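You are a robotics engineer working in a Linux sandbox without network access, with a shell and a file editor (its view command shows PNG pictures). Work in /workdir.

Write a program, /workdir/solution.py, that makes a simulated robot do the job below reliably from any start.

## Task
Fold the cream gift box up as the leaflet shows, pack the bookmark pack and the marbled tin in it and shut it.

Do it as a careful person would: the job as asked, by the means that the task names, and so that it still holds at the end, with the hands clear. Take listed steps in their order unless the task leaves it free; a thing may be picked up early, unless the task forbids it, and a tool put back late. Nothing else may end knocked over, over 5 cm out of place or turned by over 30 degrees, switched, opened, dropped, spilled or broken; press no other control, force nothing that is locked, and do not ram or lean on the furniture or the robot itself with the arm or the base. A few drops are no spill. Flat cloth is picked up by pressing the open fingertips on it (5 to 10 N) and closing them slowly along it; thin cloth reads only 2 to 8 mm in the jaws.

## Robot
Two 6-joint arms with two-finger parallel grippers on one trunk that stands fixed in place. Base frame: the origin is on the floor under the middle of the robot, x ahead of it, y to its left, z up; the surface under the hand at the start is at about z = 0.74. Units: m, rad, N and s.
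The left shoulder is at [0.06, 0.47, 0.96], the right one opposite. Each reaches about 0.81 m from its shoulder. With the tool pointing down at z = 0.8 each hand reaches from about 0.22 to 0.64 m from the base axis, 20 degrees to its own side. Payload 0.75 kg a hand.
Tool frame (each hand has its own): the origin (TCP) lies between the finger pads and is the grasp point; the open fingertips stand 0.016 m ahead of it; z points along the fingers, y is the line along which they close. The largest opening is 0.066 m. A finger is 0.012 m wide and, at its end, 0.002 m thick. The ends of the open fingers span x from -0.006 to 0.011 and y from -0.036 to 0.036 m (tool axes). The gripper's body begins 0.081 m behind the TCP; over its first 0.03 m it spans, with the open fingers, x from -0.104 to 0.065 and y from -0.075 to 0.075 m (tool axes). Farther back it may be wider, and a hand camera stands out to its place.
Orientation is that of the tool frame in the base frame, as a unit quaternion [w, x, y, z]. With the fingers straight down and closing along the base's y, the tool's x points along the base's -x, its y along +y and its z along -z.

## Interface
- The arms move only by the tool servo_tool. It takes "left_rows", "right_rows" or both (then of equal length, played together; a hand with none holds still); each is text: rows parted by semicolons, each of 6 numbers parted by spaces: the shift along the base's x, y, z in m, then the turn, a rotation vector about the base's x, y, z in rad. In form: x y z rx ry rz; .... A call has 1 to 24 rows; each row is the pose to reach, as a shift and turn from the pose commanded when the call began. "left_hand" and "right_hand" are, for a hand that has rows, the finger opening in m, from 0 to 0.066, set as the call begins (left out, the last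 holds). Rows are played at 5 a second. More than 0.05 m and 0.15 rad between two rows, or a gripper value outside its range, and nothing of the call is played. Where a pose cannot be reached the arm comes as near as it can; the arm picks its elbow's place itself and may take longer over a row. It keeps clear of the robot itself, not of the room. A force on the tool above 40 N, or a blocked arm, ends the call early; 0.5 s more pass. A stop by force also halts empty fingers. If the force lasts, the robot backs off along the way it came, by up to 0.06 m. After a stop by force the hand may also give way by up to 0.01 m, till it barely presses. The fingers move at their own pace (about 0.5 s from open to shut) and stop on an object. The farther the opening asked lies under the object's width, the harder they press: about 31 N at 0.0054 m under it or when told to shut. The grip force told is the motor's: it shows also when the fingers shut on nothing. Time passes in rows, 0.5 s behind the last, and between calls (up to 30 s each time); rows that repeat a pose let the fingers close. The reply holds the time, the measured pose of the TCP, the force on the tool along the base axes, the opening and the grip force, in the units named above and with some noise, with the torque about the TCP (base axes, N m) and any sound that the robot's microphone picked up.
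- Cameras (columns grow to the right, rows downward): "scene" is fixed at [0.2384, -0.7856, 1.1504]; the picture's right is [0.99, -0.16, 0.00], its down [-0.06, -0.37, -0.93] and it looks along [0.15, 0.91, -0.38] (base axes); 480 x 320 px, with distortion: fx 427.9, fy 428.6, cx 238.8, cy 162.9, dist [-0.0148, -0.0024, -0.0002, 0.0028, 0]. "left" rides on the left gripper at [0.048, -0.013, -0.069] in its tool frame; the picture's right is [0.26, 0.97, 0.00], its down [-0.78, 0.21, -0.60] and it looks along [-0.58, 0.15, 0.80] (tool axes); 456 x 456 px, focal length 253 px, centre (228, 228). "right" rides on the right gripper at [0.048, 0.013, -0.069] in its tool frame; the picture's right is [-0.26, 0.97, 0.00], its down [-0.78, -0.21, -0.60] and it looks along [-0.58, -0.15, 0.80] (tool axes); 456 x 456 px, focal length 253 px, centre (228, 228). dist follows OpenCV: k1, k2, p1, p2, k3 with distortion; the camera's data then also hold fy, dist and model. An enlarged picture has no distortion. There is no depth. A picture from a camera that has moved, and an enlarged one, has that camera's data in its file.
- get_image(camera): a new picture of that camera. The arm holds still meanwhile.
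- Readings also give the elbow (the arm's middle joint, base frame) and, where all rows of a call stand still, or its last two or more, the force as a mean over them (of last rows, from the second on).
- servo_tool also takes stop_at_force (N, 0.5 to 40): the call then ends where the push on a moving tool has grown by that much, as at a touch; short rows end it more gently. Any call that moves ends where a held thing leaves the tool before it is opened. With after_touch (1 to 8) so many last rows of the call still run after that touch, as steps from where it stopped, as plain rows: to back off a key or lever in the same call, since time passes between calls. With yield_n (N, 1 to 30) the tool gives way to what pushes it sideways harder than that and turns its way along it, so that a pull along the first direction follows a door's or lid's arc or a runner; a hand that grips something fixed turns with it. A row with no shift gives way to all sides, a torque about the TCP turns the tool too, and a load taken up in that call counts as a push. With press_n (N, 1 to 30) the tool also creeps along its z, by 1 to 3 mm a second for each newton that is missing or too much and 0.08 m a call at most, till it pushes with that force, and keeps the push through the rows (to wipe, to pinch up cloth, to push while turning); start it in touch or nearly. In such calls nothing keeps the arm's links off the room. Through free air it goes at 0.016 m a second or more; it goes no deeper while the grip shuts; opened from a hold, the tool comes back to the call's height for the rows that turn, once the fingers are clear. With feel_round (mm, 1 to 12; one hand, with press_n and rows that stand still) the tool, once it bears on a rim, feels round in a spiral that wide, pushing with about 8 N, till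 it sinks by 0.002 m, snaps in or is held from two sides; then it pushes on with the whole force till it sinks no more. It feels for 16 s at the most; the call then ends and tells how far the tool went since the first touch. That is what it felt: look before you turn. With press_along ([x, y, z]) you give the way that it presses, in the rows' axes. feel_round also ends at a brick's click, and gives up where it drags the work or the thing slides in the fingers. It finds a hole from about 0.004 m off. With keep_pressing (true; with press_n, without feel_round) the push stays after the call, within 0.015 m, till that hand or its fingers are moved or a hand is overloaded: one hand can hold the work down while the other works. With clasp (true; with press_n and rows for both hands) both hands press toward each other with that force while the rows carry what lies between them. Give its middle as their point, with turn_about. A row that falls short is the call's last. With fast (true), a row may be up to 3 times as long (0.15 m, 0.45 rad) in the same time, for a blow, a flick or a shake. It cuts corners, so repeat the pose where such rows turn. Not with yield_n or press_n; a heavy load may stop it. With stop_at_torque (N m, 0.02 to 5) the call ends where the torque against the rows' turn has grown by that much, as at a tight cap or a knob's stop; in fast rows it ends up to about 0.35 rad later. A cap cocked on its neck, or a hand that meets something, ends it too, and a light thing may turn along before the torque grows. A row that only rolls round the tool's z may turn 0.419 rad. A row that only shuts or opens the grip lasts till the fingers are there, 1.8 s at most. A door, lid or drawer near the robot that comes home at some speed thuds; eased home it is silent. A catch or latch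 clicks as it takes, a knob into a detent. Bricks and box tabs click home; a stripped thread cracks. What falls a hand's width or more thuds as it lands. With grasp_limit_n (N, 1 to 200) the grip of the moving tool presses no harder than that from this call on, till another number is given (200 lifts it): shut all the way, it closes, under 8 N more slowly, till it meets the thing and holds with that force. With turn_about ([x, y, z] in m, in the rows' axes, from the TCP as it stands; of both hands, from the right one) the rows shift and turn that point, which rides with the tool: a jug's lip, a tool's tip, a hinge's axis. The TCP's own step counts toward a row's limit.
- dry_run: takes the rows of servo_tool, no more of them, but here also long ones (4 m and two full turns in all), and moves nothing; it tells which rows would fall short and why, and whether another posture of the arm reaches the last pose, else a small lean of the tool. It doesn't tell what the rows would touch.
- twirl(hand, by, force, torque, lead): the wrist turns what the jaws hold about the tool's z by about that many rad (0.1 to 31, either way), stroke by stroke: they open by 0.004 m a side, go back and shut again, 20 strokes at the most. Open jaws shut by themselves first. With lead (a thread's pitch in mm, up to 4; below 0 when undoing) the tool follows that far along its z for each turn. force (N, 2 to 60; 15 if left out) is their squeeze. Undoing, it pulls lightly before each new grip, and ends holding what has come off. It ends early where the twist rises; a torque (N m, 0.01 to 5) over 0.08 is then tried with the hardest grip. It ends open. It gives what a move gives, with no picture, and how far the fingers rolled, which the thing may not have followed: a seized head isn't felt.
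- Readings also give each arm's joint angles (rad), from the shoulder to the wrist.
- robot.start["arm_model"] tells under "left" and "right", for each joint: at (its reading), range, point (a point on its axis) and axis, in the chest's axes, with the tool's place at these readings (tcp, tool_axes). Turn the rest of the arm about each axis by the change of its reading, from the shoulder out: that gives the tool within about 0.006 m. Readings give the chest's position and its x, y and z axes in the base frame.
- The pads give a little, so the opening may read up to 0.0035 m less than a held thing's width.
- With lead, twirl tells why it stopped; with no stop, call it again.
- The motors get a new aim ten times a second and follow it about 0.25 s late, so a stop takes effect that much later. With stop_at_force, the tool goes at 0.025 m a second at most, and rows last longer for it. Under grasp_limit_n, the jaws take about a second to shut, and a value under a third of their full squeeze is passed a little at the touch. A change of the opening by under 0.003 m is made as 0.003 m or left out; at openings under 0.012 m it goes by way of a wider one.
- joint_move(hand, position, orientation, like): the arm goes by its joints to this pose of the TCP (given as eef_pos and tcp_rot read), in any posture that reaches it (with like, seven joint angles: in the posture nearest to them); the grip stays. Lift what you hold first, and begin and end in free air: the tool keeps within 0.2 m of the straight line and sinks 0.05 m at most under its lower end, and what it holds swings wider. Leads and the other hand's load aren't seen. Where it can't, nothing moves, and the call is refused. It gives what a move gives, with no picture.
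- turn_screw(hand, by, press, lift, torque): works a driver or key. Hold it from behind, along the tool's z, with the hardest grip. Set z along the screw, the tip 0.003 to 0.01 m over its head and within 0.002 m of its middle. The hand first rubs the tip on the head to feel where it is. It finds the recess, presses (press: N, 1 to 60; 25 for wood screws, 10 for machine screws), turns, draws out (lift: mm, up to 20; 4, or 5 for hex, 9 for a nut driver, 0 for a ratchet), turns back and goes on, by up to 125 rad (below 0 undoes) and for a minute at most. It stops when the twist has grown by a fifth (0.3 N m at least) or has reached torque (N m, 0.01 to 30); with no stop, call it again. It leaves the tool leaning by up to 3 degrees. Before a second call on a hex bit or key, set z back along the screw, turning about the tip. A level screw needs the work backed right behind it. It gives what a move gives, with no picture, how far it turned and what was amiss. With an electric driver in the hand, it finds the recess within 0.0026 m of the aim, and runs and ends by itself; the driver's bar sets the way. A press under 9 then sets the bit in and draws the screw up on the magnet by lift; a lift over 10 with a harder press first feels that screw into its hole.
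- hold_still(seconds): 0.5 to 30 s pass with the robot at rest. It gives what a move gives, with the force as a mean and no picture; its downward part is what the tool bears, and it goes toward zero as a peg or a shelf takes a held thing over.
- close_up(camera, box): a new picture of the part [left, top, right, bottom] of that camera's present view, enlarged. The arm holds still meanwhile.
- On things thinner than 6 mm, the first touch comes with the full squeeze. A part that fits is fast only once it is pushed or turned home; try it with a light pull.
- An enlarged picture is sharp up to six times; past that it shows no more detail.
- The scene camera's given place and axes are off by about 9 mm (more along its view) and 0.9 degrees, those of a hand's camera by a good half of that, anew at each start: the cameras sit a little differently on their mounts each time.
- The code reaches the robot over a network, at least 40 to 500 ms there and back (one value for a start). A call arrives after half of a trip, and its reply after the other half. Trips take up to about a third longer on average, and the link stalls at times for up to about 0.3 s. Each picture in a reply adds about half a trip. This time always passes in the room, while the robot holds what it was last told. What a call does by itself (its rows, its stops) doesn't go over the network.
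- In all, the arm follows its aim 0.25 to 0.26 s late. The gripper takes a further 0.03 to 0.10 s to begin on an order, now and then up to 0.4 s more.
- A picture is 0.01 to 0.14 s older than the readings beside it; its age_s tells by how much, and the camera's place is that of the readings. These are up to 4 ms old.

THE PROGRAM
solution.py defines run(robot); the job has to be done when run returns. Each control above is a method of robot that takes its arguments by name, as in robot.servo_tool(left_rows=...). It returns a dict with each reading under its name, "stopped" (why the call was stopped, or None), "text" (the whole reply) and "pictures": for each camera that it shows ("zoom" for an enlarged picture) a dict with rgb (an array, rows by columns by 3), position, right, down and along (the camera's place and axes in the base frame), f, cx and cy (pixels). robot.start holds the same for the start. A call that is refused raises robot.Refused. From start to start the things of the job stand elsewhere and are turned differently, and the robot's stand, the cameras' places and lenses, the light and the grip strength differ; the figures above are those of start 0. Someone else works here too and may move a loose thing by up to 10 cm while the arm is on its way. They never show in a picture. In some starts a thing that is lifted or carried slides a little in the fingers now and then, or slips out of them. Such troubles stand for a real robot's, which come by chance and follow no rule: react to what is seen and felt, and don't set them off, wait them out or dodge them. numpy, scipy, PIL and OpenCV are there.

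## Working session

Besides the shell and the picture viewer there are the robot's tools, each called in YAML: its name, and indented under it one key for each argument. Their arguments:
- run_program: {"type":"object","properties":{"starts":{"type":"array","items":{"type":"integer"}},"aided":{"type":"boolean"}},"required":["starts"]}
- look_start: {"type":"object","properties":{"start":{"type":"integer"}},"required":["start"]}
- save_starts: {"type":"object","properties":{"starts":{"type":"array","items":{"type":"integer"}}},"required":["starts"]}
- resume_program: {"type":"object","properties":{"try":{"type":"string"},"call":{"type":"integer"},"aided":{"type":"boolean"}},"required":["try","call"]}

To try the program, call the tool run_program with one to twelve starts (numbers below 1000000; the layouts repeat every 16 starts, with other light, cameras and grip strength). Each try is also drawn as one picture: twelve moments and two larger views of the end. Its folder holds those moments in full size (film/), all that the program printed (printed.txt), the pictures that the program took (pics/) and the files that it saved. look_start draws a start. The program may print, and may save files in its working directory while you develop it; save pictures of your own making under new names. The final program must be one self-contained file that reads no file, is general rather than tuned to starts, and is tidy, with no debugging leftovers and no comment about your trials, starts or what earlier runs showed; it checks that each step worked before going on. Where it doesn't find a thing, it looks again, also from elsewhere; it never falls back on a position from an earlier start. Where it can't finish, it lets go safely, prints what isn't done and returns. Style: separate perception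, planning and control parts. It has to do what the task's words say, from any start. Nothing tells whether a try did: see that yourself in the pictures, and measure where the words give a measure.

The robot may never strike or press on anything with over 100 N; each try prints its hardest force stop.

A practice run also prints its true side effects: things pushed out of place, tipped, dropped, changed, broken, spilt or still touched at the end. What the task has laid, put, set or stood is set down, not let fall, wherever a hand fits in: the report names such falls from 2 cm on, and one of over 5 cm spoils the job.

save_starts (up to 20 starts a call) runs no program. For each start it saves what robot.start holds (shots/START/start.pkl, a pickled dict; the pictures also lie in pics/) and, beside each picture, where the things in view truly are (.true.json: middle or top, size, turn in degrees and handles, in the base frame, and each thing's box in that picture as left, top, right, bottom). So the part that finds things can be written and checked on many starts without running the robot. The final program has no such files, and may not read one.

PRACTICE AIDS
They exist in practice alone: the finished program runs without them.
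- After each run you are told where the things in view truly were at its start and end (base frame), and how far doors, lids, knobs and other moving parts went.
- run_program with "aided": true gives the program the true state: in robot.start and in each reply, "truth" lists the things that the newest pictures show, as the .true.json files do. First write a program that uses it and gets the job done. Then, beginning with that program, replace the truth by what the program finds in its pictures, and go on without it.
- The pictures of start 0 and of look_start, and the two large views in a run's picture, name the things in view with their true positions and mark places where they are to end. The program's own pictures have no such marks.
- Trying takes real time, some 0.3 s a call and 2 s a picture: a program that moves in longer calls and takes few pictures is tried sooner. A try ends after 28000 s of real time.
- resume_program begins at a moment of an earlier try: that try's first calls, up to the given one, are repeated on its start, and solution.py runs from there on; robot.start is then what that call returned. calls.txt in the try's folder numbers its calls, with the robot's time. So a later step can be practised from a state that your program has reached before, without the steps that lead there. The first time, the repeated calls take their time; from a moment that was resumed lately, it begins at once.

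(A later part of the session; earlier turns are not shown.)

```bash
cd /workdir; ls; wc -l src/*; cat src/b_shapes.py src/d_planning.py
```

```text
__pycache__
dev
pics
runs
shots
solution.py
src
src_069
start0
tmp
tools
   179 src/a_geometry.py
   206 src/b_shapes.py
   395 src/c_perception.py
   487 src/d_planning.py
   228 src/e_control.py
   105 src/f_watch.py
   143 src/g_skills.py
   302 src/h_folding.py
   130 src/i_job.py
  2175 total
# ======================================================================================
# Shapes of the things
# ======================================================================================

CARD = 2.8  # thickness
HALF_WIDTH, HALF_DEPTH, WALL = 91.5, 66.6, 47.1
RIM, INNER, LID, FLAP = 6.7, 44., 122.9, 39.2
EAR_CREASE, WING_CREASE = 63.2, 87.
BLANK_MIDDLE = np.array([0., 55., 0.])
INSIDE = np.array([(-85., -53.), (85., 60.)])  # what the wings and the flap leave free

# Usual colours of the surfaces. Card turns from SHADED to LIT as it faces up.
COLOURS = {'table': (84, 100, 95), 'card': (205, 192, 178), 'shaded': (160, 140, 115),
           'cut': (115, 95, 70), 'print': (105, 120, 185), 'red': (190, 75, 75),
           'band': (195, 165, 130), 'green': (90, 150, 80)}


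def colour_code(rgb):
    """Brightness and two hues, such that light and colour cast only add a constant."""
    red, green, blue = np.moveaxis(np.log(np.asarray(rgb, np.float32) + 12), -1, 0)
    return np.stack([red, 3 * (red - green), 1.5 * (blue - green)], -1)


class Slab:
    """A convex outline with a thickness: one rigid piece of a thing."""

    def __init__(self, part, outline, low=0., high=CARD, looks=('card', 'card', 'cut'), creases=()):
        corners = np.array(outline, float)
        self.part = part
        sides = np.roll(corners, -1, 0) - corners
        normals = unit(sides[:, ::-1] * [1, -1])
        normals *= np.sign(np.sum(normals * (corners - corners.mean(0)), 1))[:, None]
        self.normals = np.vstack([UP, -UP, np.c_[normals, np.zeros(len(corners))]])
        self.levels = np.r_[high, -low, np.sum(normals * corners, 1)]
        faces = list(looks[:2]) + ['card' if k in creases else looks[2] for k in range(len(corners))]
        self.codes = colour_code([COLOURS[face] for face in faces])
        self.is_card = np.array([face == 'card' for face in faces])
        self.corners = np.c_[corners, np.full(len(corners), high)]
        points, tangents = [], []
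        for corner, side in zip(corners, sides):
            count = int(round(np.linalg.norm(side) / 7))
            for k, z in itertools.product(range(count), (low, high) if high - low > 1 else (high,)):
                points.append([*(corner + side * (k + .5) / count), z])
                tangents.append([*unit(side), 0])
        self.points, self.tangents = np.array(points), np.array(tangents)

    def first_hit(self, eye, rays):
        """For rays in the slab's own frame: how far off it is met (or inf), and on which face."""
        slope = rays @ self.normals.T + 1e-9
        reach = (self.levels - self.normals @ eye) / slope
        entries = np.where(slope < 0, reach, -np.inf)
        entry, leaving = entries.max(1), np.where(slope >= 0, reach, np.inf).min(1)
        return np.where((entry > 0) & (entry < leaving), entry, np.inf), entries.argmax(1)


def mirrored(*right_half):
    return list(right_half) + [(-x, y) for x, y in reversed(right_half)]


def band(half_width, near, far):
    return mirrored((half_width, near), (half_width, far))


Crease = namedtuple('Crease', 'parent point outward')


def box_pieces():
    """The blank's creases and slabs, as it lies flat."""
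    creases = {'front': Crease('base', (0, -HALF_DEPTH), (0, -1)),
               'rim': Crease('front', (0, -113.7), (0, -1)),
               'inner': Crease('rim', (0, -120.4), (0, -1)),
               'back': Crease('base', (0, HALF_DEPTH), (0, 1)),
               'lid': Crease('back', (0, 113.6), (0, 1)),
               'flap': Crease('lid', (0, 236.5), (0, 1))}
    slabs = [Slab('base', band(HALF_WIDTH, -HALF_DEPTH, HALF_DEPTH), creases=range(4)),
             Slab('front', band(HALF_WIDTH, -65.5, -114.5), creases=(1, 3)),
             Slab('rim', band(88, -112.6, -121.5), creases=(1, 3)),
             Slab('inner', mirrored((88, -119.6), (85, -164.3)), creases=(3,)),
             Slab('back', band(HALF_WIDTH, 65.5, 113.6), creases=(1, 3)),
             Slab('lid', band(88, 112.5, 237), looks=('card', 'print', 'card')),
             Slab('flap', mirrored((82, 235.5), (70.5, 275.7)), creases=(3,))]
    for side, sign in (('near', -1), ('far', 1)):
        flip = lambda *corners: [(sign * x, y) for x, y in corners]
        wall, wing = side + ' side', side + ' wing'
        front_ear, back_ear = side + ' front ear', side + ' back ear'
        creases.update({wall: Crease('base', (sign * HALF_WIDTH, 0), (sign, 0)),
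                        front_ear: Crease(wall, (0, -EAR_CREASE), (0, -1)),
                        back_ear: Crease(wall, (0, EAR_CREASE), (0, 1)),
                        wing: Crease('lid', (sign * WING_CREASE, 185), (sign, 0))})
        slabs += [
            Slab(wall, flip((90.4, -63.2), (138.7, -63.2), (138.7, 63.2), (90.4, 63.2)), creases=(0, 2, 3)),
            Slab(front_ear, flip((94, -62), (136.4, -62), (136.4, -103), (125.5, -122.2), (94, -122.2)),
                 creases=(0,)),
            Slab(back_ear, flip((94, 62), (136.4, 62), (136.4, 98), (126, 116.7), (94, 116.7)), creases=(0,)),
            Slab(wing, flip((87, 231), (87, 120.5), (94, 120.5), (110, 133), (126, 165), (126, 217)),
                 creases=(0,)),
            Slab('inner', flip((32, -163), (67, -163), (65, -167.4), (34, -167.4))),
            Slab('base', flip((32, -61.7), (68.5, -61.7), (68.5, -57), (32, -57)), CARD, CARD + .1,
                 ('table',) * 3)]
    return creases, slabs


class Thing:
    """Slabs joined by creases. `values` holds the spot and then each crease's angle;
    `doubts` holds how far each of them may be off. It lies `level` above the table."""

    turn_limit = 180  # beyond which a turn looks like a smaller one
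    least_quality = .55  # of a fit to a picture

    def __init__(self, name, slabs, creases=()):
        self.name, self.slabs, self.creases, self.level = name, slabs, dict(creases), 0.
        self.index = {crease: 3 + k for k, crease in enumerate(self.creases)}
        self.is_red = any(slab.codes[0, 1] > 1.3 for slab in slabs)
        self.values = np.zeros(3 + len(self.creases))
        self.doubts = np.r_[100., 100., 100., np.full(len(self.creases), .1)]

    @property
    def spot(self):
        return self.values[:3].copy()

    def __getitem__(self, crease):
        return self.values[self.index[crease]]

    def expect(self, crease, angle, doubt):
        self.values[self.index[crease]], self.doubts[self.index[crease]] = angle, doubt

    def expect_between(self, crease, least, most):
        self.expect(crease, (least + most) / 2, (most - least) / 4)

    def unsettle(self, creases, doubt):
        for crease in creases:
            self.expect(crease, self[crease], max(doubt, self.doubts[self.index[crease]]))

    def supposing(self, angles, moved):
        """A copy whose creases stand at about the given angles, and that may have been moved."""
        other = copy.copy(self)
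        other.values, other.doubts = self.values.copy(), self.doubts.copy()
        other.doubts[:3] += 100 * moved
        for crease, angle in angles.items():
            other.expect(crease, angle, 5)
        return other

    def is_sure_of(self, crease):
        return self.doubts[self.index[crease]] < 4

    def doubtful_parts(self):
        """The parts that hang on a crease whose angle is hardly known."""
        parts = []
        for name, crease in self.creases.items():
            if crease.parent in parts or self.doubts[self.index[name]] > 6:
                parts.append(name)
        return parts

    def frames(self, values=None):
        """Axes and origin of each slab."""
        values = self.values if values is None else values
        axes, origin = frame_of(values[:3])
        parts = {'base': (axes, origin + self.level * UP)}
        for (name, crease), angle in zip(self.creases.items(), values[3:]):
            axes, origin = parts[crease.parent]
            x, y = crease.outward
            turn = about(0, y * angle * DEG) if y else about(1, -x * angle * DEG)
            pivot = np.array([*crease.point, CARD / 2])
            parts[name] = axes @ turn, origin + axes @ (pivot - turn @ pivot)
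        return [parts[slab.part] for slab in self.slabs]

    def corners(self):
        """The slabs' corners in the thing's own frame."""
        frames = self.frames(np.r_[0, 0, 0, self.values[3:]])
        return np.vstack([slab.corners @ axes.T + origin - TABLE * UP
                          for slab, (axes, origin) in zip(self.slabs, frames)])

    def edge_points(self, values=None):
        return np.vstack([slab.points @ axes.T + origin for slab, (axes, origin) in zip(self.slabs, self.frames(values))])

    @property
    def radius(self):
        return np.linalg.norm(self.corners(), axis=1).max()


class Item(Thing):
    """A rigid thing to pack. Its width lies along its x."""

    def __init__(self, name, width, length, height, slabs):
        super().__init__(name, slabs)
        self.width, self.length, self.height = width, length, height
        self.is_round = width == length
        self.turn_limit, self.least_quality = (0, .45) if self.is_round else (90, .55)


def make_box():
    creases, slabs = box_pieces()
    return Thing('box', slabs, creases)


def make_pack():
    return Item('bookmark pack', 42, 100, 18,
                [Slab('base', band(21, -50, 50), 0, 18, ('red', 'shaded', 'shaded')),
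                 Slab('base', band(21, -15, 15), 18, 18.1, ('band',) * 3)])


def make_tin():
    green_top = [23 * heading(angle) for angle in range(0, 360, 10)]
    return Item('tin', 51, 51, 20, [Slab('base', green_top, 19.9, 20, ('green',) * 3)])


# ======================================================================================
# Planning: the hands' gestures, in the box's frame
# ======================================================================================

# One go at folding up a panel that stands at less than `below`: how far the hand rolls, how far
# from the crease its standing finger may be, how far it closes, and for how many seconds it then
# pinches the panel far over so that the fold sets.
Claw = namedtuple('Claw', 'below roll inset closing pinch')
SIDE_CLAWS = (Claw(8, 32, 24, 0, 0), Claw(25, 42, 24, 0, 0), Claw(50, 46, 24, 0, 0), Claw(81, 46, 36, 18.3, 4))
WING_CLAWS = (Claw(12, 38, 24, 0, 0), Claw(88, 46, 33, 0, 4))
FLAP_CLAWS = (Claw(12, 38, 24, 0, 0), Claw(42, 46, 24, 35, 0))
STRIP_CLAWS = (Claw(3.5, 32, 24, 0, 0),)

Site = namedtuple('Site', 'creases point outward length claws')
CLAW_SITES = {'far side': Site(('far side',), (HALF_WIDTH, 15), (1, 0), 47.2, SIDE_CLAWS),
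              'near side': Site(('near side',), (-HALF_WIDTH, 0), (-1, 0), 47.2, SIDE_CLAWS),
              'strip': Site(('rim', 'inner'), (0, -117), (0, -1), 47.3, STRIP_CLAWS),
              'near wing': Site(('near wing',), (-WING_CREASE, 185), (-1, 0), 39, WING_CLAWS),
              'far wing': Site(('far wing',), (WING_CREASE, 185), (1, 0), 39, WING_CLAWS),
              'flap': Site(('flap',), (0, 236.5), (0, 1), FLAP, FLAP_CLAWS)}

Ear = namedtuple('Ear', 'hand x y closing lean')
EARS = {'near back ear': Ear('left', -1, 1, -1, (0, 0)), 'far back ear': Ear('left', 1, 1, -1, (0, 15)),
        'near front ear': Ear('right', -1, -1, 1, (0, 0)), 'far front ear': Ear('right', 1, -1, 1, (-8, -20))}

# Where and how one hand holds the box down while the other works.
Hold = namedtuple('Hold', 'hand point turn opening')
HOLD_FRONT_WALL = Hold('right', (0, -104, 5), hand_turn((-1, 0), (0, -42)), 60)
HOLD_BACK_WALL = Hold('left', (0, 106, 5), hand_turn((1, 0), (0, 40)), 60)
HOLD_BASE_FROM_BEHIND = Hold('left', (0, 5, 5), hand_turn((1, 0), (0, 38)), 30)
HOLD_BASE_FROM_FRONT = Hold('right', (0, 4, 5), hand_turn((1, 0), (0, -30)), 60)
HOLD_RIM_LOW = Hold('right', (0, -56, 49), hand_turn((0, 1), (0, -50)), 0)
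PRESS_LID = Hold('right', (0, -35, 51), hand_turn((-1, 0), (0, -20)), 60)


def pressing(hold, force=0.):
    return aim(hold.point, hold.turn, push=-force * UP)


def dragging(hold, spots, force, friction=.5):
    """Aims that press on a thing and overcome its friction on the table, from the second spot on."""
    ways = unit(np.diff(to_world(spots, hold.point)[:, 0], axis=0))
    return [aim(to_world(spot, hold.point)[0], frame_of(spot)[0] @ hold.turn, push=force * (friction * way - UP))
            for spot, way in zip(spots[1:], ways)]


def springback(peak):
    """The angle at which a crease comes to rest after it was folded to `peak`."""
    return max(0., .56 * (peak - 12))


def claw_aim(site, inset, roll, opening, height=0., press=0.):
    """One finger stands on the card, `inset` from the crease. The other lies beyond the free
    edge, and lifts it as the hand rolls."""
    outward = np.array(site.outward)
    point = [*(site.point - inset * outward), height + 2.5 + 2 * sind(max(roll, 0))]
    return aim(point, hand_turn(abs(outward), -roll * outward), -outward.sum() * opening / 2, -press * UP)


def claw_opening(length, height, standing, roll):
    """The opening at which a rolled claw holds a panel whose edge began at `height`."""
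    return standing * cosd(roll) + np.sqrt(max(length ** 2 - (height + standing * sind(roll)) ** 2, 0))


def ear_aim(ear, angle, height=30., outward=0., force=0.):
    """The fingers stand astride an ear that is turned in by `angle`."""
    along = np.array([-ear.x * sind(angle), ear.y * cosd(angle)])
    ahead = np.array([-ear.x * cosd(max(angle, 0)), -ear.y * sind(max(angle, 0))])
    point = np.array([ear.x * (HALF_WIDTH + outward), ear.y * EAR_CREASE]) + 42 * along
    return aim([*point, height], hand_turn(ear.closing * ahead, along * (along @ ear.lean)),
               push=[*(force * ahead), 0])


def strip_point(front, rim, inner, along, off=CARD / 2):
    """(y, z) of a point of the inner wall, `along` from its crease and `off` toward its outside."""
    total = front + rim + inner
    return np.array([-HALF_DEPTH, CARD / 2]) + (WALL * heading(180 - front) + RIM * heading(180 - front - rim)
                                                + along * heading(180 - total) + off * heading(270 - total))


def strip_contact(front, rim, inner, along=32, off=3.4):
    """(y, z) of the fingertip that pushes the front wall up: at first with its flank under the
    inner wall's edge, later with its tip on that wall."""
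    if front + rim + inner < 70:
        return strip_point(front, rim, inner, INNER) - 12 * heading(110) - 3 * heading(20)
    return strip_point(front, rim, inner, along, off)


FRONT_CREASES = ('front', 'rim', 'inner')
TABS, LOCKED = 2, (89.5, 80, 98)
# How the three creases come to rest, the farther they were folded.
FRONT_STATES = ((0, 8, 0), (15, 12, 2), (30, 15, 3), (45, 18, 5), (48, 30, 15), (50, 42, 30), (50, 53, 54), LOCKED)
< truncated lines 322-442 >
...und.support(to_world(spots, self.presses))).max(1)
        return total + excess(margin + 5 - ground.clearance(to_world(spots, box.corners()))).max(1)

    def suits(self, box, ground, margin=0.):
        near = abs(wrapped(box.spot[2])) < 25 and np.linalg.norm(box.spot[:2] - self.usual) < 150
        return near and self.strain(box.spot, box, ground, margin)[0] < 1

    def costs(self, box, ground):
        return 5 * self.strain(self.SPOTS, box, ground, 10) + 20 * self.strain(self.SPOTS, box, ground)


def best_spot(stations, box, ground):
    """A spot that suits the first of the stations, and as many of the next ones as can be."""
    spots, first = Station.SPOTS, stations[0]
    costs = first.costs(box, ground) + np.linalg.norm(spots[:, :2] - first.usual, axis=1) + 3 * abs(spots[:, 2])
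    costs += 20 * (abs(wrapped(spots[:, 2] - box.spot[2])) > SLIGHT_TURN)
    later = np.zeros(len(spots))
    for station in stations[1:]:
        later = np.maximum(later, np.minimum(station.costs(box, ground), 80))
        costs += later
    return spots[costs.argmin()]


def claw_station(usual, name):
    site = CLAW_SITES[name]
    stances = (14, -2.5, WIDE), (24, 25, 50), (site.claws[-1].inset, site.claws[-1].roll, 25)
    return Station(usual, [('left', claw_aim(site, *stance)) for stance in stances], [claw_aim(site, 14, 0, 0).tip])


def held_station(usual, hold, hand, aims):
    return Station(usual, [(hold.hand, pressing(hold))] + [(hand, goal) for goal in aims],
                   [np.add(hold.point, [side, 0, 0]) for side in (-30, 30)])


def ear_station(hold, names):
    aims = [ear_aim(EARS[name], angle) for name in names for angle in range(0, 161, 40)]
    return held_station((390, 10), hold, EARS[names[0]].hand, aims)


BACK_EARS, FRONT_EARS = ('near back ear', 'far back ear'), ('near front ear', 'far front ear')
STATIONS = {
    'near side': claw_station((395, 120), 'near side'),
    'far side': claw_station((405, 120), 'far side'),
    'strip': claw_station((390, 120), 'strip'),
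    'back ears': ear_station(HOLD_FRONT_WALL, BACK_EARS),
    'front ears': ear_station(HOLD_BACK_WALL, FRONT_EARS),
    'front': held_station((390, 40), HOLD_BASE_FROM_BEHIND, 'right',
                          [midline_aim((-175, 5), -40), midline_aim((-63, 17), 5)]),
    'near wing': claw_station((400, 20), 'near wing'),
    'far wing': claw_station((400, 20), 'far wing'),
    'flap': claw_station((400, 20), 'flap'),
    'back': held_station((400, 20), HOLD_BASE_FROM_FRONT, 'left', [wing_aim(0, 0), wing_aim(80, 8)]),
    'pack': Station((390, 0), [('right', aim((x, 0, 8), hand_turn((0, 1), (-lean, 0))))
                               for x, lean in ((-28, 0), (54, 20))], [(-50, 0, 0), (50, 0, 0)]),
    'shut': held_station((400, 20), HOLD_RIM_LOW, 'left', [lid_aim(34, 0, 85, 42, gap=25), lowering_aim(180)])}


def route(start, shift, turn, pivot):
    """Spots along which a thing's point `pivot` shifts, and the thing turns about it."""
    parts = np.linspace(0, 1, 2 + int(max(np.linalg.norm(shift) / 15, abs(turn) / 3.5)))
    yaws = start[2] + turn * parts
    path = to_world(start, pivot)[0, :2] + np.outer(parts, shift)
    return np.c_[path - (about(2, yaws * DEG) @ pivot)[:, :2], yaws]


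def crowding(box, spots, ground, others):
    """By how much the box lacks room at the spots, all told."""
    points = to_world(spots, box.corners())
    room = np.minimum(ground.clearance(points), points[..., 0] - BODY_FRONT + 30)
    for other in others:
        room = np.minimum(room, np.linalg.norm(points[..., :2] - other.spot[:2], axis=2) - other.radius)
    return excess(15 - np.minimum(room.min(1), ground.support(to_world(spots, BLANK_MIDDLE))[:, 0] - 90)).sum()


def turning_place(box, turn, ground, others):
    """Where the middle of the blank has room to turn between the two hands, and which way round."""
    middle = to_world(box.spot, BLANK_MIDDLE)[0, :2]

    def cost(option):
        place, way = option
        spots = route(box.spot + np.r_[place - middle, 0], np.zeros(2), way, BLANK_MIDDLE)[::2]
        return crowding(box, spots, ground, others) + .5 * np.linalg.norm(place - [380, 30]) + .3 * abs(way)

    return min(itertools.product(grid(range(340, 481, 20), range(-30, 171, 20)), (turn, turn - 360 * np.sign(turn))), key=cost)


def stroke_worth(hold, spots, ground):
    """How many of the spots a hand can follow as it presses on a thing, and how easily."""
    strains = strain(hold.hand, [pressing(hold)], spots, ground)
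    tips = np.add(hold.point, np.outer([-.5, .5], hold.opening * hold.turn[:, 1]))
    strains += excess(10 - ground.support(to_world(spots, tips)).min(1))
    axes, origin = frame_of(spots)
    joints = joints_for(hold.hand, axes @ pressing(hold).tcp + origin, axes @ hold.turn)
    strains[1:] += abs(np.diff(joints, axis=0)).max(1) > 1
    count = np.argmax(np.r_[strains, 1] > 0)
    return count, .5 * hold.turn[2, 2] ** 2 - joints[:max(count, 1), 1].max() - .1 * abs(joints[0, 5])


def one_handed_stroke(holds, spots, ground):
    """The hold that takes a thing farthest along the spots, and how far."""
    best = max(holds, key=lambda hold: stroke_worth(hold, spots, ground))
    return [best], stroke_worth(best, spots, ground)[0]


def two_handed_stroke(holds, spots, ground):
    """A hold for each hand, well apart so that they can turn the thing, and how far they take it."""
    rated = sorted(((stroke_worth(hold, spots, ground), hold) for hold in holds), key=lambda pair: pair[0])
    best_at = {(hold.hand, *hold.point[:2]): (worth, hold) for worth, hold in rated}
    options = [((0, 0), [])]
    for (left_worth, left), (right_worth, right) in itertools.product(best_at.values(), repeat=2):
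        balls = [HAND_BALLS[:, :3] @ hold.turn.T + pressing(hold).tcp for hold in (left, right)]
        gaps = np.linalg.norm(balls[0][:, None] - balls[1], axis=2) - HAND_BALLS[:, 3] - HAND_BALLS[:, 3:]
        if (left.hand, right.hand) == HANDS and gaps.min() > 45:
            apart = (to_world(spots, left.point) - to_world(spots, right.point))[:, 0]
            count = min(left_worth[0], right_worth[0], np.argmax(np.r_[apart[:, 1], 0] < 90))
            options.append(((count, left_worth[1] + right_worth[1] + np.linalg.norm(apart[0]) / 400), [left, right]))
    (count, _), pair = max(options, key=lambda option: option[0])
    return pair, count


def drag_holds(hands, points, opening, leans):
    return [Hold(hand, np.add(point, 3 * abs(sind(lean)) * UP), hand_turn(heading(way), lean * heading(way + 90)), opening)
            for hand, point, way, lean in itertools.product(hands, points, range(0, 360, 45), leans)]


def turning_holds(box):
    """The ways for two hands to press on the box, as far as it is folded."""
    if max(box.values[3:]) < 5:
        points = mirrored((60, -140), (115, -90), (115, 90), (60, 210)) + [(0, -30), (0, 140)]
        return drag_holds(HANDS, [(x, y, 3) for x, y in points], 16, (-35, -18, 0, 18))
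    holds = [HOLD_FRONT_WALL] if box['front'] < 5 else [HOLD_BASE_FROM_FRONT]
    return holds + [Hold('left', (0, y, 3.5), hand_turn((1, 0), (0, lean)), 40)
                    for y in (150, 190) for lean in (0, 15) if box['back'] < 5]


def shifting_holds(box):
    """The ways for one hand to press on the box: near its middle, else it would swing round."""
    if max(box.values[3:]) < 5:
        return drag_holds(HANDS, [(0, 50, 3)], 60, (-35, -18, 0, 18))
    return drag_holds(HANDS, [(0, 15, 3)], 44, (-12, 0, 12))


def box_stroke(box, goal, ground, others):
    """The holds and the spots for sliding the box toward `goal`. It turns under two hands only."""
    middle, end = (to_world(spot, BLANK_MIDDLE)[0, :2] for spot in (box.spot, goal))
    turn = wrapped(goal[2] - box.spot[2])
    if abs(turn) > SLIGHT_TURN:
        for place in (end, (end + middle) / 2, middle):
            spots = route(box.spot, place - middle, turn, BLANK_MIDDLE)
            holds, count = two_handed_stroke(turning_holds(box), spots, ground)
            if count == len(spots) and (abs(turn) < 20 or not crowding(box, spots[1:], ground, others)):
                return holds, spots[1:]
        place, turn = turning_place(box, turn, ground, others)
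        if np.linalg.norm(place - middle) > 30:
            end = place
        else:
            spots = route(box.spot, place - middle, turn, BLANK_MIDDLE)
            holds, count = two_handed_stroke(turning_holds(box), spots, ground)
            if count > 1:
                return holds, spots[1:count]
    spots = route(box.spot, end - middle, 0, BLANK_MIDDLE)
    holds, count = one_handed_stroke(shifting_holds(box), spots, ground)
    return holds, spots[1:count]


def item_stroke(item, goal, ground):
    spots = route(item.spot, goal[:2] - item.spot[:2], wrapped(goal[2] - item.spot[2]), np.zeros(3))
    holds, count = one_handed_stroke(drag_holds(['right'], [(0, 0, item.height + 1)], 24, (-20, 0, 20)), spots, ground)
    return holds, spots[1:count]


def is_in_the_way(item):
    """Whether an item lies where the blank or the hands need the room."""
    x, y, _ = to_world(item.spot, item.corners()).T
    return np.any((y > -188) & (y < 420) & (x < 600))


def is_in_box(item, box):
    return np.all(abs(to_local(box.spot, to_world(item.spot, [0, 0, 0])[0])[:2]) < [HALF_WIDTH, HALF_DEPTH])


def outline_in(box, item):
    return to_local(box.spot, to_world(item.spot, item.corners()))[:, :2]


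def room_for(item, box, items):
    """The corners of the part of the box that an item may take. The first leaves room for the second."""
    first, second = items
    low, high = INSIDE.copy()
    if item is first:
        high[0] -= second.width + 5
    else:
        low[0] = outline_in(box, first)[:, 0].max()
    return np.array([low, high])


def is_packed(item, box, items):
    low, high = room_for(item, box, items)
    outline = outline_in(box, item)
    return np.all(outline > low - 1) and np.all(outline < high + 1)


def parking_spot(item, ground, things):
    """A free spot for an item, to the right of the work and within easy reach."""
    spots = grid(range(300, 521, 15), range(-380, -244, 15), [0.])
    spots[:, 2] = item.spot[2] if item.is_round else min((-90, 90, -270, 270), key=lambda yaw: abs(yaw - item.spot[2]))
    paths = np.linspace(item.spot, spots, 12)
    room = np.minimum(ground.support(spots) - item.length / 2 - 10, ground.clearance(spots) - 100)
    for other in things:
        outline = to_world(other.spot, other.corners())[:, :2]
        gaps = np.linalg.norm(paths[..., None, :2] - outline, axis=3).min(2) - item.length / 2
        room = np.minimum(room, np.minimum(gaps[-1] - 45, gaps[3:].min(0)))
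    return spots[np.argmin(10 * excess(-room) + np.linalg.norm(spots[:, :2] - [400, -290], axis=1))]


def packing_moves(item, box, place, ground, things):
    """The aim at which the right hand takes an item, in the item's frame; the one at which it sets
    it down at `place`, in the box's frame; and the item's yaw there. None if it cannot be taken."""
    outlines = np.vstack([thing.edge_points() for thing in things])
    options = []
    for way, closing, lean in itertools.product(range(0, 360, 20 if item.is_round else 180), (90, 270), range(-25, 26, 5)):
        grip = lambda point, angle: aim(point, hand_turn(heading(angle), lean * heading(angle + 90)))
        height = 4 + 5 * abs(sind(lean))
        take, put = grip((0, 0, height + item.level), way), grip((*place, height + CARD), closing)
        fingers = to_world(item.spot, np.outer([-38, 38], [*heading(way), 0]))
        tightness = excess(12 - np.linalg.norm(outlines[:, None, :2] - fingers[:, :2], axis=2).min())
        cost = tightness + strain('right', [take], item.spot, ground, 4)[0] + strain('right', [put], box.spot, ground, 4)[0]
        rolls = [joints_for('right', goal.tcp, goal.turn)[5] for goal in (take.at(item.spot), put.at(box.spot))]
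        options.append((cost + .05 * abs(lean) + .3 * abs(rolls[0] - rolls[1]), cost, take, put, closing - way))
    _, cost, take, put, yaw = min(options, key=lambda option: option[0])
    return (take, put, yaw) if cost < 6 else None


SEARCH_PLACES = ((300, 220), (520, 220), (420, 380), (420, 20))
SLANTS = np.array([row for row in grid(range(0, 61, 12), range(0, 360, 30), range(0, 360, 30)) if row[0] or not row[1]])
SIGHTS = np.array([hand_turn(heading(roll), slant * heading(way)) for slant, way, roll in SLANTS])
CAMERA_PLACE = np.array([48., 0., -69.])  # in the tool frame


def viewpoints(hand, target, distances, count, floor, ground, other_arm, near=None, slant=0.):
    """Aims from which a hand's camera sees `target`, above its fingers in the picture: first one
    at about that `slant` and close to the aim `near`, then ones that differ most."""
    sights, slants = np.tile(SIGHTS, (len(distances), 1, 1)), np.tile(SLANTS[:, 0], len(distances))
    ranges = np.repeat(distances, len(SIGHTS))
    eyes, turns = target - ranges[:, None] * sights[..., 2], sights @ about(1, 20 * DEG)
    tcps = eyes - turns @ CAMERA_PLACE
    joints = joints_for(hand, tcps, turns)
    balls, radii = tcps[:, None] + HAND_BALLS[:, :3] @ np.swapaxes(turns, 1, 2), HAND_BALLS[:, 3]
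    x, y, z = np.moveaxis(balls, -1, 0)
    side = np.sign(SHOULDER[hand][1])
    aside = ground.clearance(balls) - 15 if ground else np.minimum(600 - x, max(330, side * target[1] + 120) - side * y)
    centres, sizes = other_arm
    apart = np.min(np.linalg.norm(balls[:, :, None] - centres, axis=3) - sizes, 2)
    room = np.min([z - floor, np.maximum(x - BODY_FRONT, z - BODY_TOP) - 20, aside, apart - 45, side * y + 190], 0) - radii
    usable = (room.min(1) > 0) & np.all((joints > LOWEST_JOINTS + [0, 0, .4, .9, .25, .3])
                                        & (joints < HIGHEST_JOINTS - [0, .05, 0, .9, .05, .3]), 1)
    if not usable.any():
        raise Trouble('the %s hand has no view of the work' % hand)
    along = np.clip(np.einsum('nkd,nd->nk', centres - eyes[:, None], sights[..., 2]), 0, ranges[:, None])
    beside = np.linalg.norm(eyes[:, None] + along[..., None] * sights[:, None, :, 2] - centres, axis=2) - sizes
    costs = abs(slants - slant) * (1 + 2 * (slants < slant)) + .1 * abs(ranges - distances[0]) + excess(50 - beside.min(1)) + 1e6 * ~usable
    weights = [3, 2, 2, 1.2, 1.5, .6]
    usual = joints * [1, 1, 1, 1, 1, 0] if near is None else joints_for(hand, near.tcp, near.turn)
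    chosen = [np.argmin(costs + 15 * np.linalg.norm((joints - usual) * weights, axis=1))]
    gaps = np.where(costs < costs.min() + 45, np.inf, -1)
    while len(chosen) < count:
        gaps = np.minimum(gaps, np.linalg.norm((joints - joints[chosen[-1]]) * weights, axis=1))
        chosen.append(gaps.argmax())
    return [aim_of_tool(tcps[k], turns[k]) for k in chosen[:1] + sorted(chosen[1:], key=lambda k: joints[k, 5])]


def parked(hand):
    return aim((330, 270 * np.sign(SHOULDER[hand][1]), TABLE + 200), hand_turn((0, 1)))
```

```bash
cd /workdir; cat src/e_control.py
```

```text
# ======================================================================================
# Control
# ======================================================================================

STIFFNESS = np.array([70., 290., 250., 35., 130., 8.])  # of the joints, in N m / rad
ROWS_PER_CALL = 24
FULL_SQUEEZE = 200


def jacobian(hand, joints):
    """How the TCP shifts (in m) and turns with each joint."""
    tcp, _, axes, pivots = arm_frames(hand, joints)
    return np.vstack([np.cross(axes, tcp - pivots).T / 1000, axes.T])


def gravity_torques(hand, joints):
    tcp, turn, axes, pivots = arm_frames(hand, joints)
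    centres = np.array([pivots[1:3].mean(0), pivots[2:4].mean(0), tcp - turn @ [10, 0, 115]])
    weights = np.array([7.8, 6.9, 7.4]) * (np.arange(6)[:, None] <= [1, 2, 5])
    return np.einsum('jk,jkn,jn->j', weights, np.cross(centres - pivots[:, None], -UP) / 1000, axes)


def steps_between(first, second, step, turn_step):
    turn = np.linalg.norm(rotvec(second.turn @ first.turn.T)) / DEG
    return int(np.ceil(max(np.linalg.norm(second.tcp - first.tcp) / step, turn / turn_step, 1)))


def subdivided(starts, ends, step, turn_step):
    """Equally many aims for each hand, from after its start up to its end."""
    count = max(steps_between(starts[hand], ends[hand], step, turn_step) for hand in ends)
    return [{hand: starts[hand].toward(ends[hand], k / count) for hand in ends} for k in range(1, count + 1)]


def swing(hand, start, end, pace):
    """Aims along which all joints turn evenly, by up to `pace` each time, and so stay in their
    ranges. None of them is lower than the straight line."""
    ends = [joints_for(hand, goal.tcp, goal.turn) for goal in (start, end)]
    count = 2 + int(max(np.linalg.norm(end.tip - start.tip) / 200, abs(ends[1] - ends[0]).max(),
                        1.5 * np.linalg.norm(end.turn[:, 2] - start.turn[:, 2])) / pace)
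    aims = [aim_of_tool(*tool_pose(hand, joints)) for joints in np.linspace(*ends, count)]
    heights = np.linspace(start.tip[2], end.tip[2], count)
    return [goal.raised(max(0, height - goal.tip[2])) for goal, height in zip(aims, heights)][1:-1] + [end]


class Arm:
    """An arm with soft joints. They stay behind their command by an offset, by sag, by friction
    and by the load; the arm learns the first three as it moves, and commands that much ahead."""

    def __init__(self, hand, start):
        self.hand = hand
        self.read(start)
        self.eye = HandEye(hand, *tool_pose(hand, self.joints), stated_camera(start['pictures'][hand]))
        self.lag = np.r_[np.zeros(6), 0, -1.5, -3, -10, -20, -2, 2.5, 16, 8, 6, 6, 4] / 1000
        self.covariance = np.diag(np.r_[np.zeros(6), .01, 1.5, 3, 10, 15, 3, 1, 4, 3, 3, 3, 3] / 1000) ** 2
        self.signs, self.trim = np.zeros(6), np.zeros(3)
        self.anchor()

    def read(self, reply):
        turn = Rotation.from_quat(np.roll(reply[self.hand + '_tcp_rot'], -1)).as_matrix()
        self.joints = joints_for(self.hand, 1000 * np.array(reply[self.hand + '_eef_pos']), turn)
        self.opening = 1000 * reply[self.hand + '_width']
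        self.is_flipped = reply[self.hand + '_joint angles'][5] < 0

    @property
    def pose(self):
        return aim_of_tool(*self.eye.tool(self.joints)).shifted(self.eye.bias)

    def balls(self):
        """Centres and radii of balls that fill the hand and the arm."""
        tcp, turn, _, pivots = arm_frames(self.hand, self.joints + self.eye.offsets(self.joints))
        links = np.vstack([np.linspace(pivots[3], pivots[2], 8), np.linspace(pivots[2], pivots[1], 8)])
        return np.vstack([HAND_BALLS[:, :3] @ turn.T + tcp, links]), np.r_[HAND_BALLS[:, 3], np.full(16, 40)]

    def anchor(self):
        """Follows the robot where it drops its command for the measured pose."""
        self.due, self.run, self.goal = self.joints, np.zeros(6), self.pose
        self.command = self._command(self.joints, np.zeros(6), 0)
        self.covariance[:6, :6] += np.diag([.003] * 3 + [.006] * 3) ** 2

    def command_for(self, goal):
        true = joints_for(self.hand, goal.tcp + self.trim - self.eye.bias, goal.turn)
        due = true - self.eye.offsets(true)
        change, self.due = due - self.due, due
        self.run = np.where(change * self.run >= 0, self.run + change, change)
        turned = abs(self.run) > .0015
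        turned[1:3] &= goal.force[2] > -3
        self.signs = np.where(turned, np.sign(self.run), self.signs)
        load = jacobian(self.hand, due).T @ np.r_[goal.force, goal.torque] / STIFFNESS
        return self._command(due, self.signs, load)

    def learn(self, before):
        """Learns from the joints that came, slowly and freely, from `before` to where they are."""
        behind = joints_for(self.hand, self.command.tcp, self.command.turn) - self.joints
        moved = (abs(self.run) > .012) & ((self.joints - before) * self.signs > .008)
        noises = np.array([1.5, 2, 3, 4, 4, 4]) / 1000
        for terms, lag, noise in zip(self._lag_terms(self.joints, self.signs)[moved], behind[moved], noises[moved]):
            gain = self.covariance @ terms / (terms @ self.covariance @ terms + noise ** 2)
            self.lag += gain * (lag - terms @ self.lag)
            self.covariance -= np.outer(gain, terms @ self.covariance)

    def _command(self, joints, signs, load):
        tcp, turn = tool_pose(self.hand, joints + self._lag_terms(joints, signs)[:, 6:] @ self.lag[6:] + load)
        return aim_of_tool(tcp + 1000 * self.lag[:3], turn @ rotation(self.lag[3:6]))

    def _lag_terms(self, joints, signs):
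        forward = jacobian(self.hand, joints)
        inverse = forward.T @ np.linalg.inv(forward @ forward.T + 1e-6 * np.eye(6))
        return np.c_[inverse[:, :3], inverse[:, 3:] @ tool_pose(self.hand, joints)[1],
                     np.diag(gravity_torques(self.hand, joints)), np.diag(signs)]


class Motion:
    """Moves the two arms."""

    def __init__(self, robot):
        self.robot, self.clicks = robot, 0
        self.arms = {hand: Arm(hand, robot.start) for hand in HANDS}

    def call(self, control, **arguments):
        try:
            reply = getattr(self.robot, control)(**arguments)
        except self.robot.Refused as refusal:
            raise Trouble('the robot refused: %s' % refusal)
        if 'left_eef_pos' in reply:
            for arm in self.arms.values():
                arm.read(reply)
        self.clicks += ''.join(re.findall('heard: (.*)', reply['text'])).count('click')
        return reply

    def move(self, paths, openings=None, step=35., turn_step=8.4, hold=0, squeeze=None, lead=None,
             fast=False, carrying=False):
        """Takes hands through their lists of aims, and stays at the last for `hold` rows.
        With `lead`, that part of what a fingertip then misses is added to its next aims."""
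        steps, last = [], {hand: self.arms[hand].goal for hand in paths}
        for k in range(max(map(len, paths.values()))):
            following = {hand: path[min(k, len(path) - 1)] for hand, path in paths.items()}
            steps += subdivided(last, following, step, turn_step)
            last = following
        settings = {hand + '_hand': float(np.clip(opening, 0, WIDE)) / 1000
                    for hand, opening in (openings or {}).items() if opening is not None}
        settings.update({'grasp_limit_n': squeeze} if squeeze else {}, **{'fast': True} if fast else {})
        for hand in paths:
            self.arms[hand].trim *= lead is not None
        steps += [last] * hold
        while steps:
            steps = self._play(steps, settings, carrying)
        for hand in paths:
            arm = self.arms[hand]
            arm.trim = np.clip(arm.trim + (lead or 0) * (last[hand].tip - arm.pose.tip), -12, 12)

    def _play(self, steps, settings, carrying):
        """Plays steps till they end or the robot drops its command, and returns those left over."""
        arms = [self.arms[hand] for hand in steps[0]]
        limits = (148, 25.2) if settings.get('fast') else (49, 8.5)
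        rows, owners, last = [], [], {arm.hand: arm.command for arm in arms}
        for k, goals in enumerate(steps):
            commands = {arm.hand: arm.command_for(goals[arm.hand]) for arm in arms}
            rows += subdivided(last, commands, *limits)
            owners += [k] * (len(rows) - len(owners))
            last = commands
        for arm in arms:
            arm.goal = steps[-1][arm.hand]
        for first in range(0, len(rows), ROWS_PER_CALL):
            chunk = rows[first:first + ROWS_PER_CALL]
            texts = {arm.hand + '_rows': ';'.join(self._row(arm.command, row[arm.hand]) for row in chunk) for arm in arms}
            reply = self.call('servo_tool', **texts, **settings)
            for arm in arms:
                arm.command = chunk[-1][arm.hand]
            cut = reply['stopped'] or ''.join(re.findall('hand out of reach.*', reply['text']))
            if cut:
                row = first + int(re.search(r'row (\d+)|$', cut).group(1) or len(chunk)) - 1
                return self._resume(steps[owners[min(row, len(rows) - 1)]:], reply['stopped'], carrying)
        return []

    def _resume(self, steps, stop, carrying):
        """The steps to go on with after the robot has cut a call short at the first of them."""
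        pressing_hands = {hand: arm.goal for hand, arm in self.arms.items() if arm.goal.force.any()}
        for arm in self.arms.values():
            arm.anchor()
        if stop and (carrying or 'left the tool' not in stop):
            raise Trouble(stop)
        if not stop:
            for hand, goal in steps.pop(0).items():
                if self.arms[hand].is_flipped or np.linalg.norm(self.arms[hand].goal.tip - goal.tip) > 25:
                    raise Trouble('the %s hand does not reach its aim' % hand)
        return [{**pressing_hands, **goals} for goals in steps]

    @staticmethod
    def _row(origin, command):
        numbers = np.r_[(command.tcp - origin.tcp) / 1000, rotvec(command.turn @ origin.turn.T)]
        return ' '.join('%.5f' % number for number in numbers)

    def travel(self, hand, goal, floor, opening, signs=None):
        """Brings a free hand to its aim, keeping above `floor` on the way. It arrives slowly:
        from above, or with the joints turning as `signs` says."""
        arm, end = self.arms[hand], goal.raised(22)
        if signs is not None:
            end = aim_of_tool(*tool_pose(hand, joints_for(hand, goal.tcp, goal.turn) - .035 * signs))
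        start, over = (pose.raised(max(0, floor - pose.tip[2])) for pose in (arm.goal, end))
        path = [start] + swing(hand, start, over, .3)
        if end.tip[2] < floor:
            path += [over, end]
        self.move({hand: path}, {hand: opening}, step=75, turn_step=25, squeeze=FULL_SQUEEZE, fast=True)
        before = arm.joints
        self.move({hand: [goal]}, step=8, turn_step=1.5)
        if np.allclose(arm.goal.tip, goal.tip):
            arm.learn(before)

    def rise(self, hand, height):
        """Takes the load off a hand and lifts it straight up, to `height` above the table."""
        goal = self.arms[hand].goal
        self.move({hand: [goal.raised(6), goal.raised(max(12, TABLE + height - goal.tip[2]))]})

    def back_out(self, hand, floor):
        """Opens a hand, wherever it is, and draws it back along its fingers."""
        goal = self.arms[hand].goal.raised(2)
        if goal.tip[2] < floor:
            self.move({hand: [goal]})
            self.move({hand: [goal, goal, goal.shifted(-45 * goal.turn[:, 2])]}, {hand: WIDE}, step=15, squeeze=FULL_SQUEEZE)
            self.rise(hand, floor - TABLE)

    def unflip(self, hand):
        """Brings a raised arm whose wrist has turned over back to its posture at the start."""
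        arm, start = self.arms[hand], self.robot.start
        if arm.is_flipped:
            self.call('joint_move', hand=hand, position=start[hand + '_eef_pos'], orientation=start[hand + '_tcp_rot'],
                      like=start[hand + '_joint angles'])
            arm.anchor()
```

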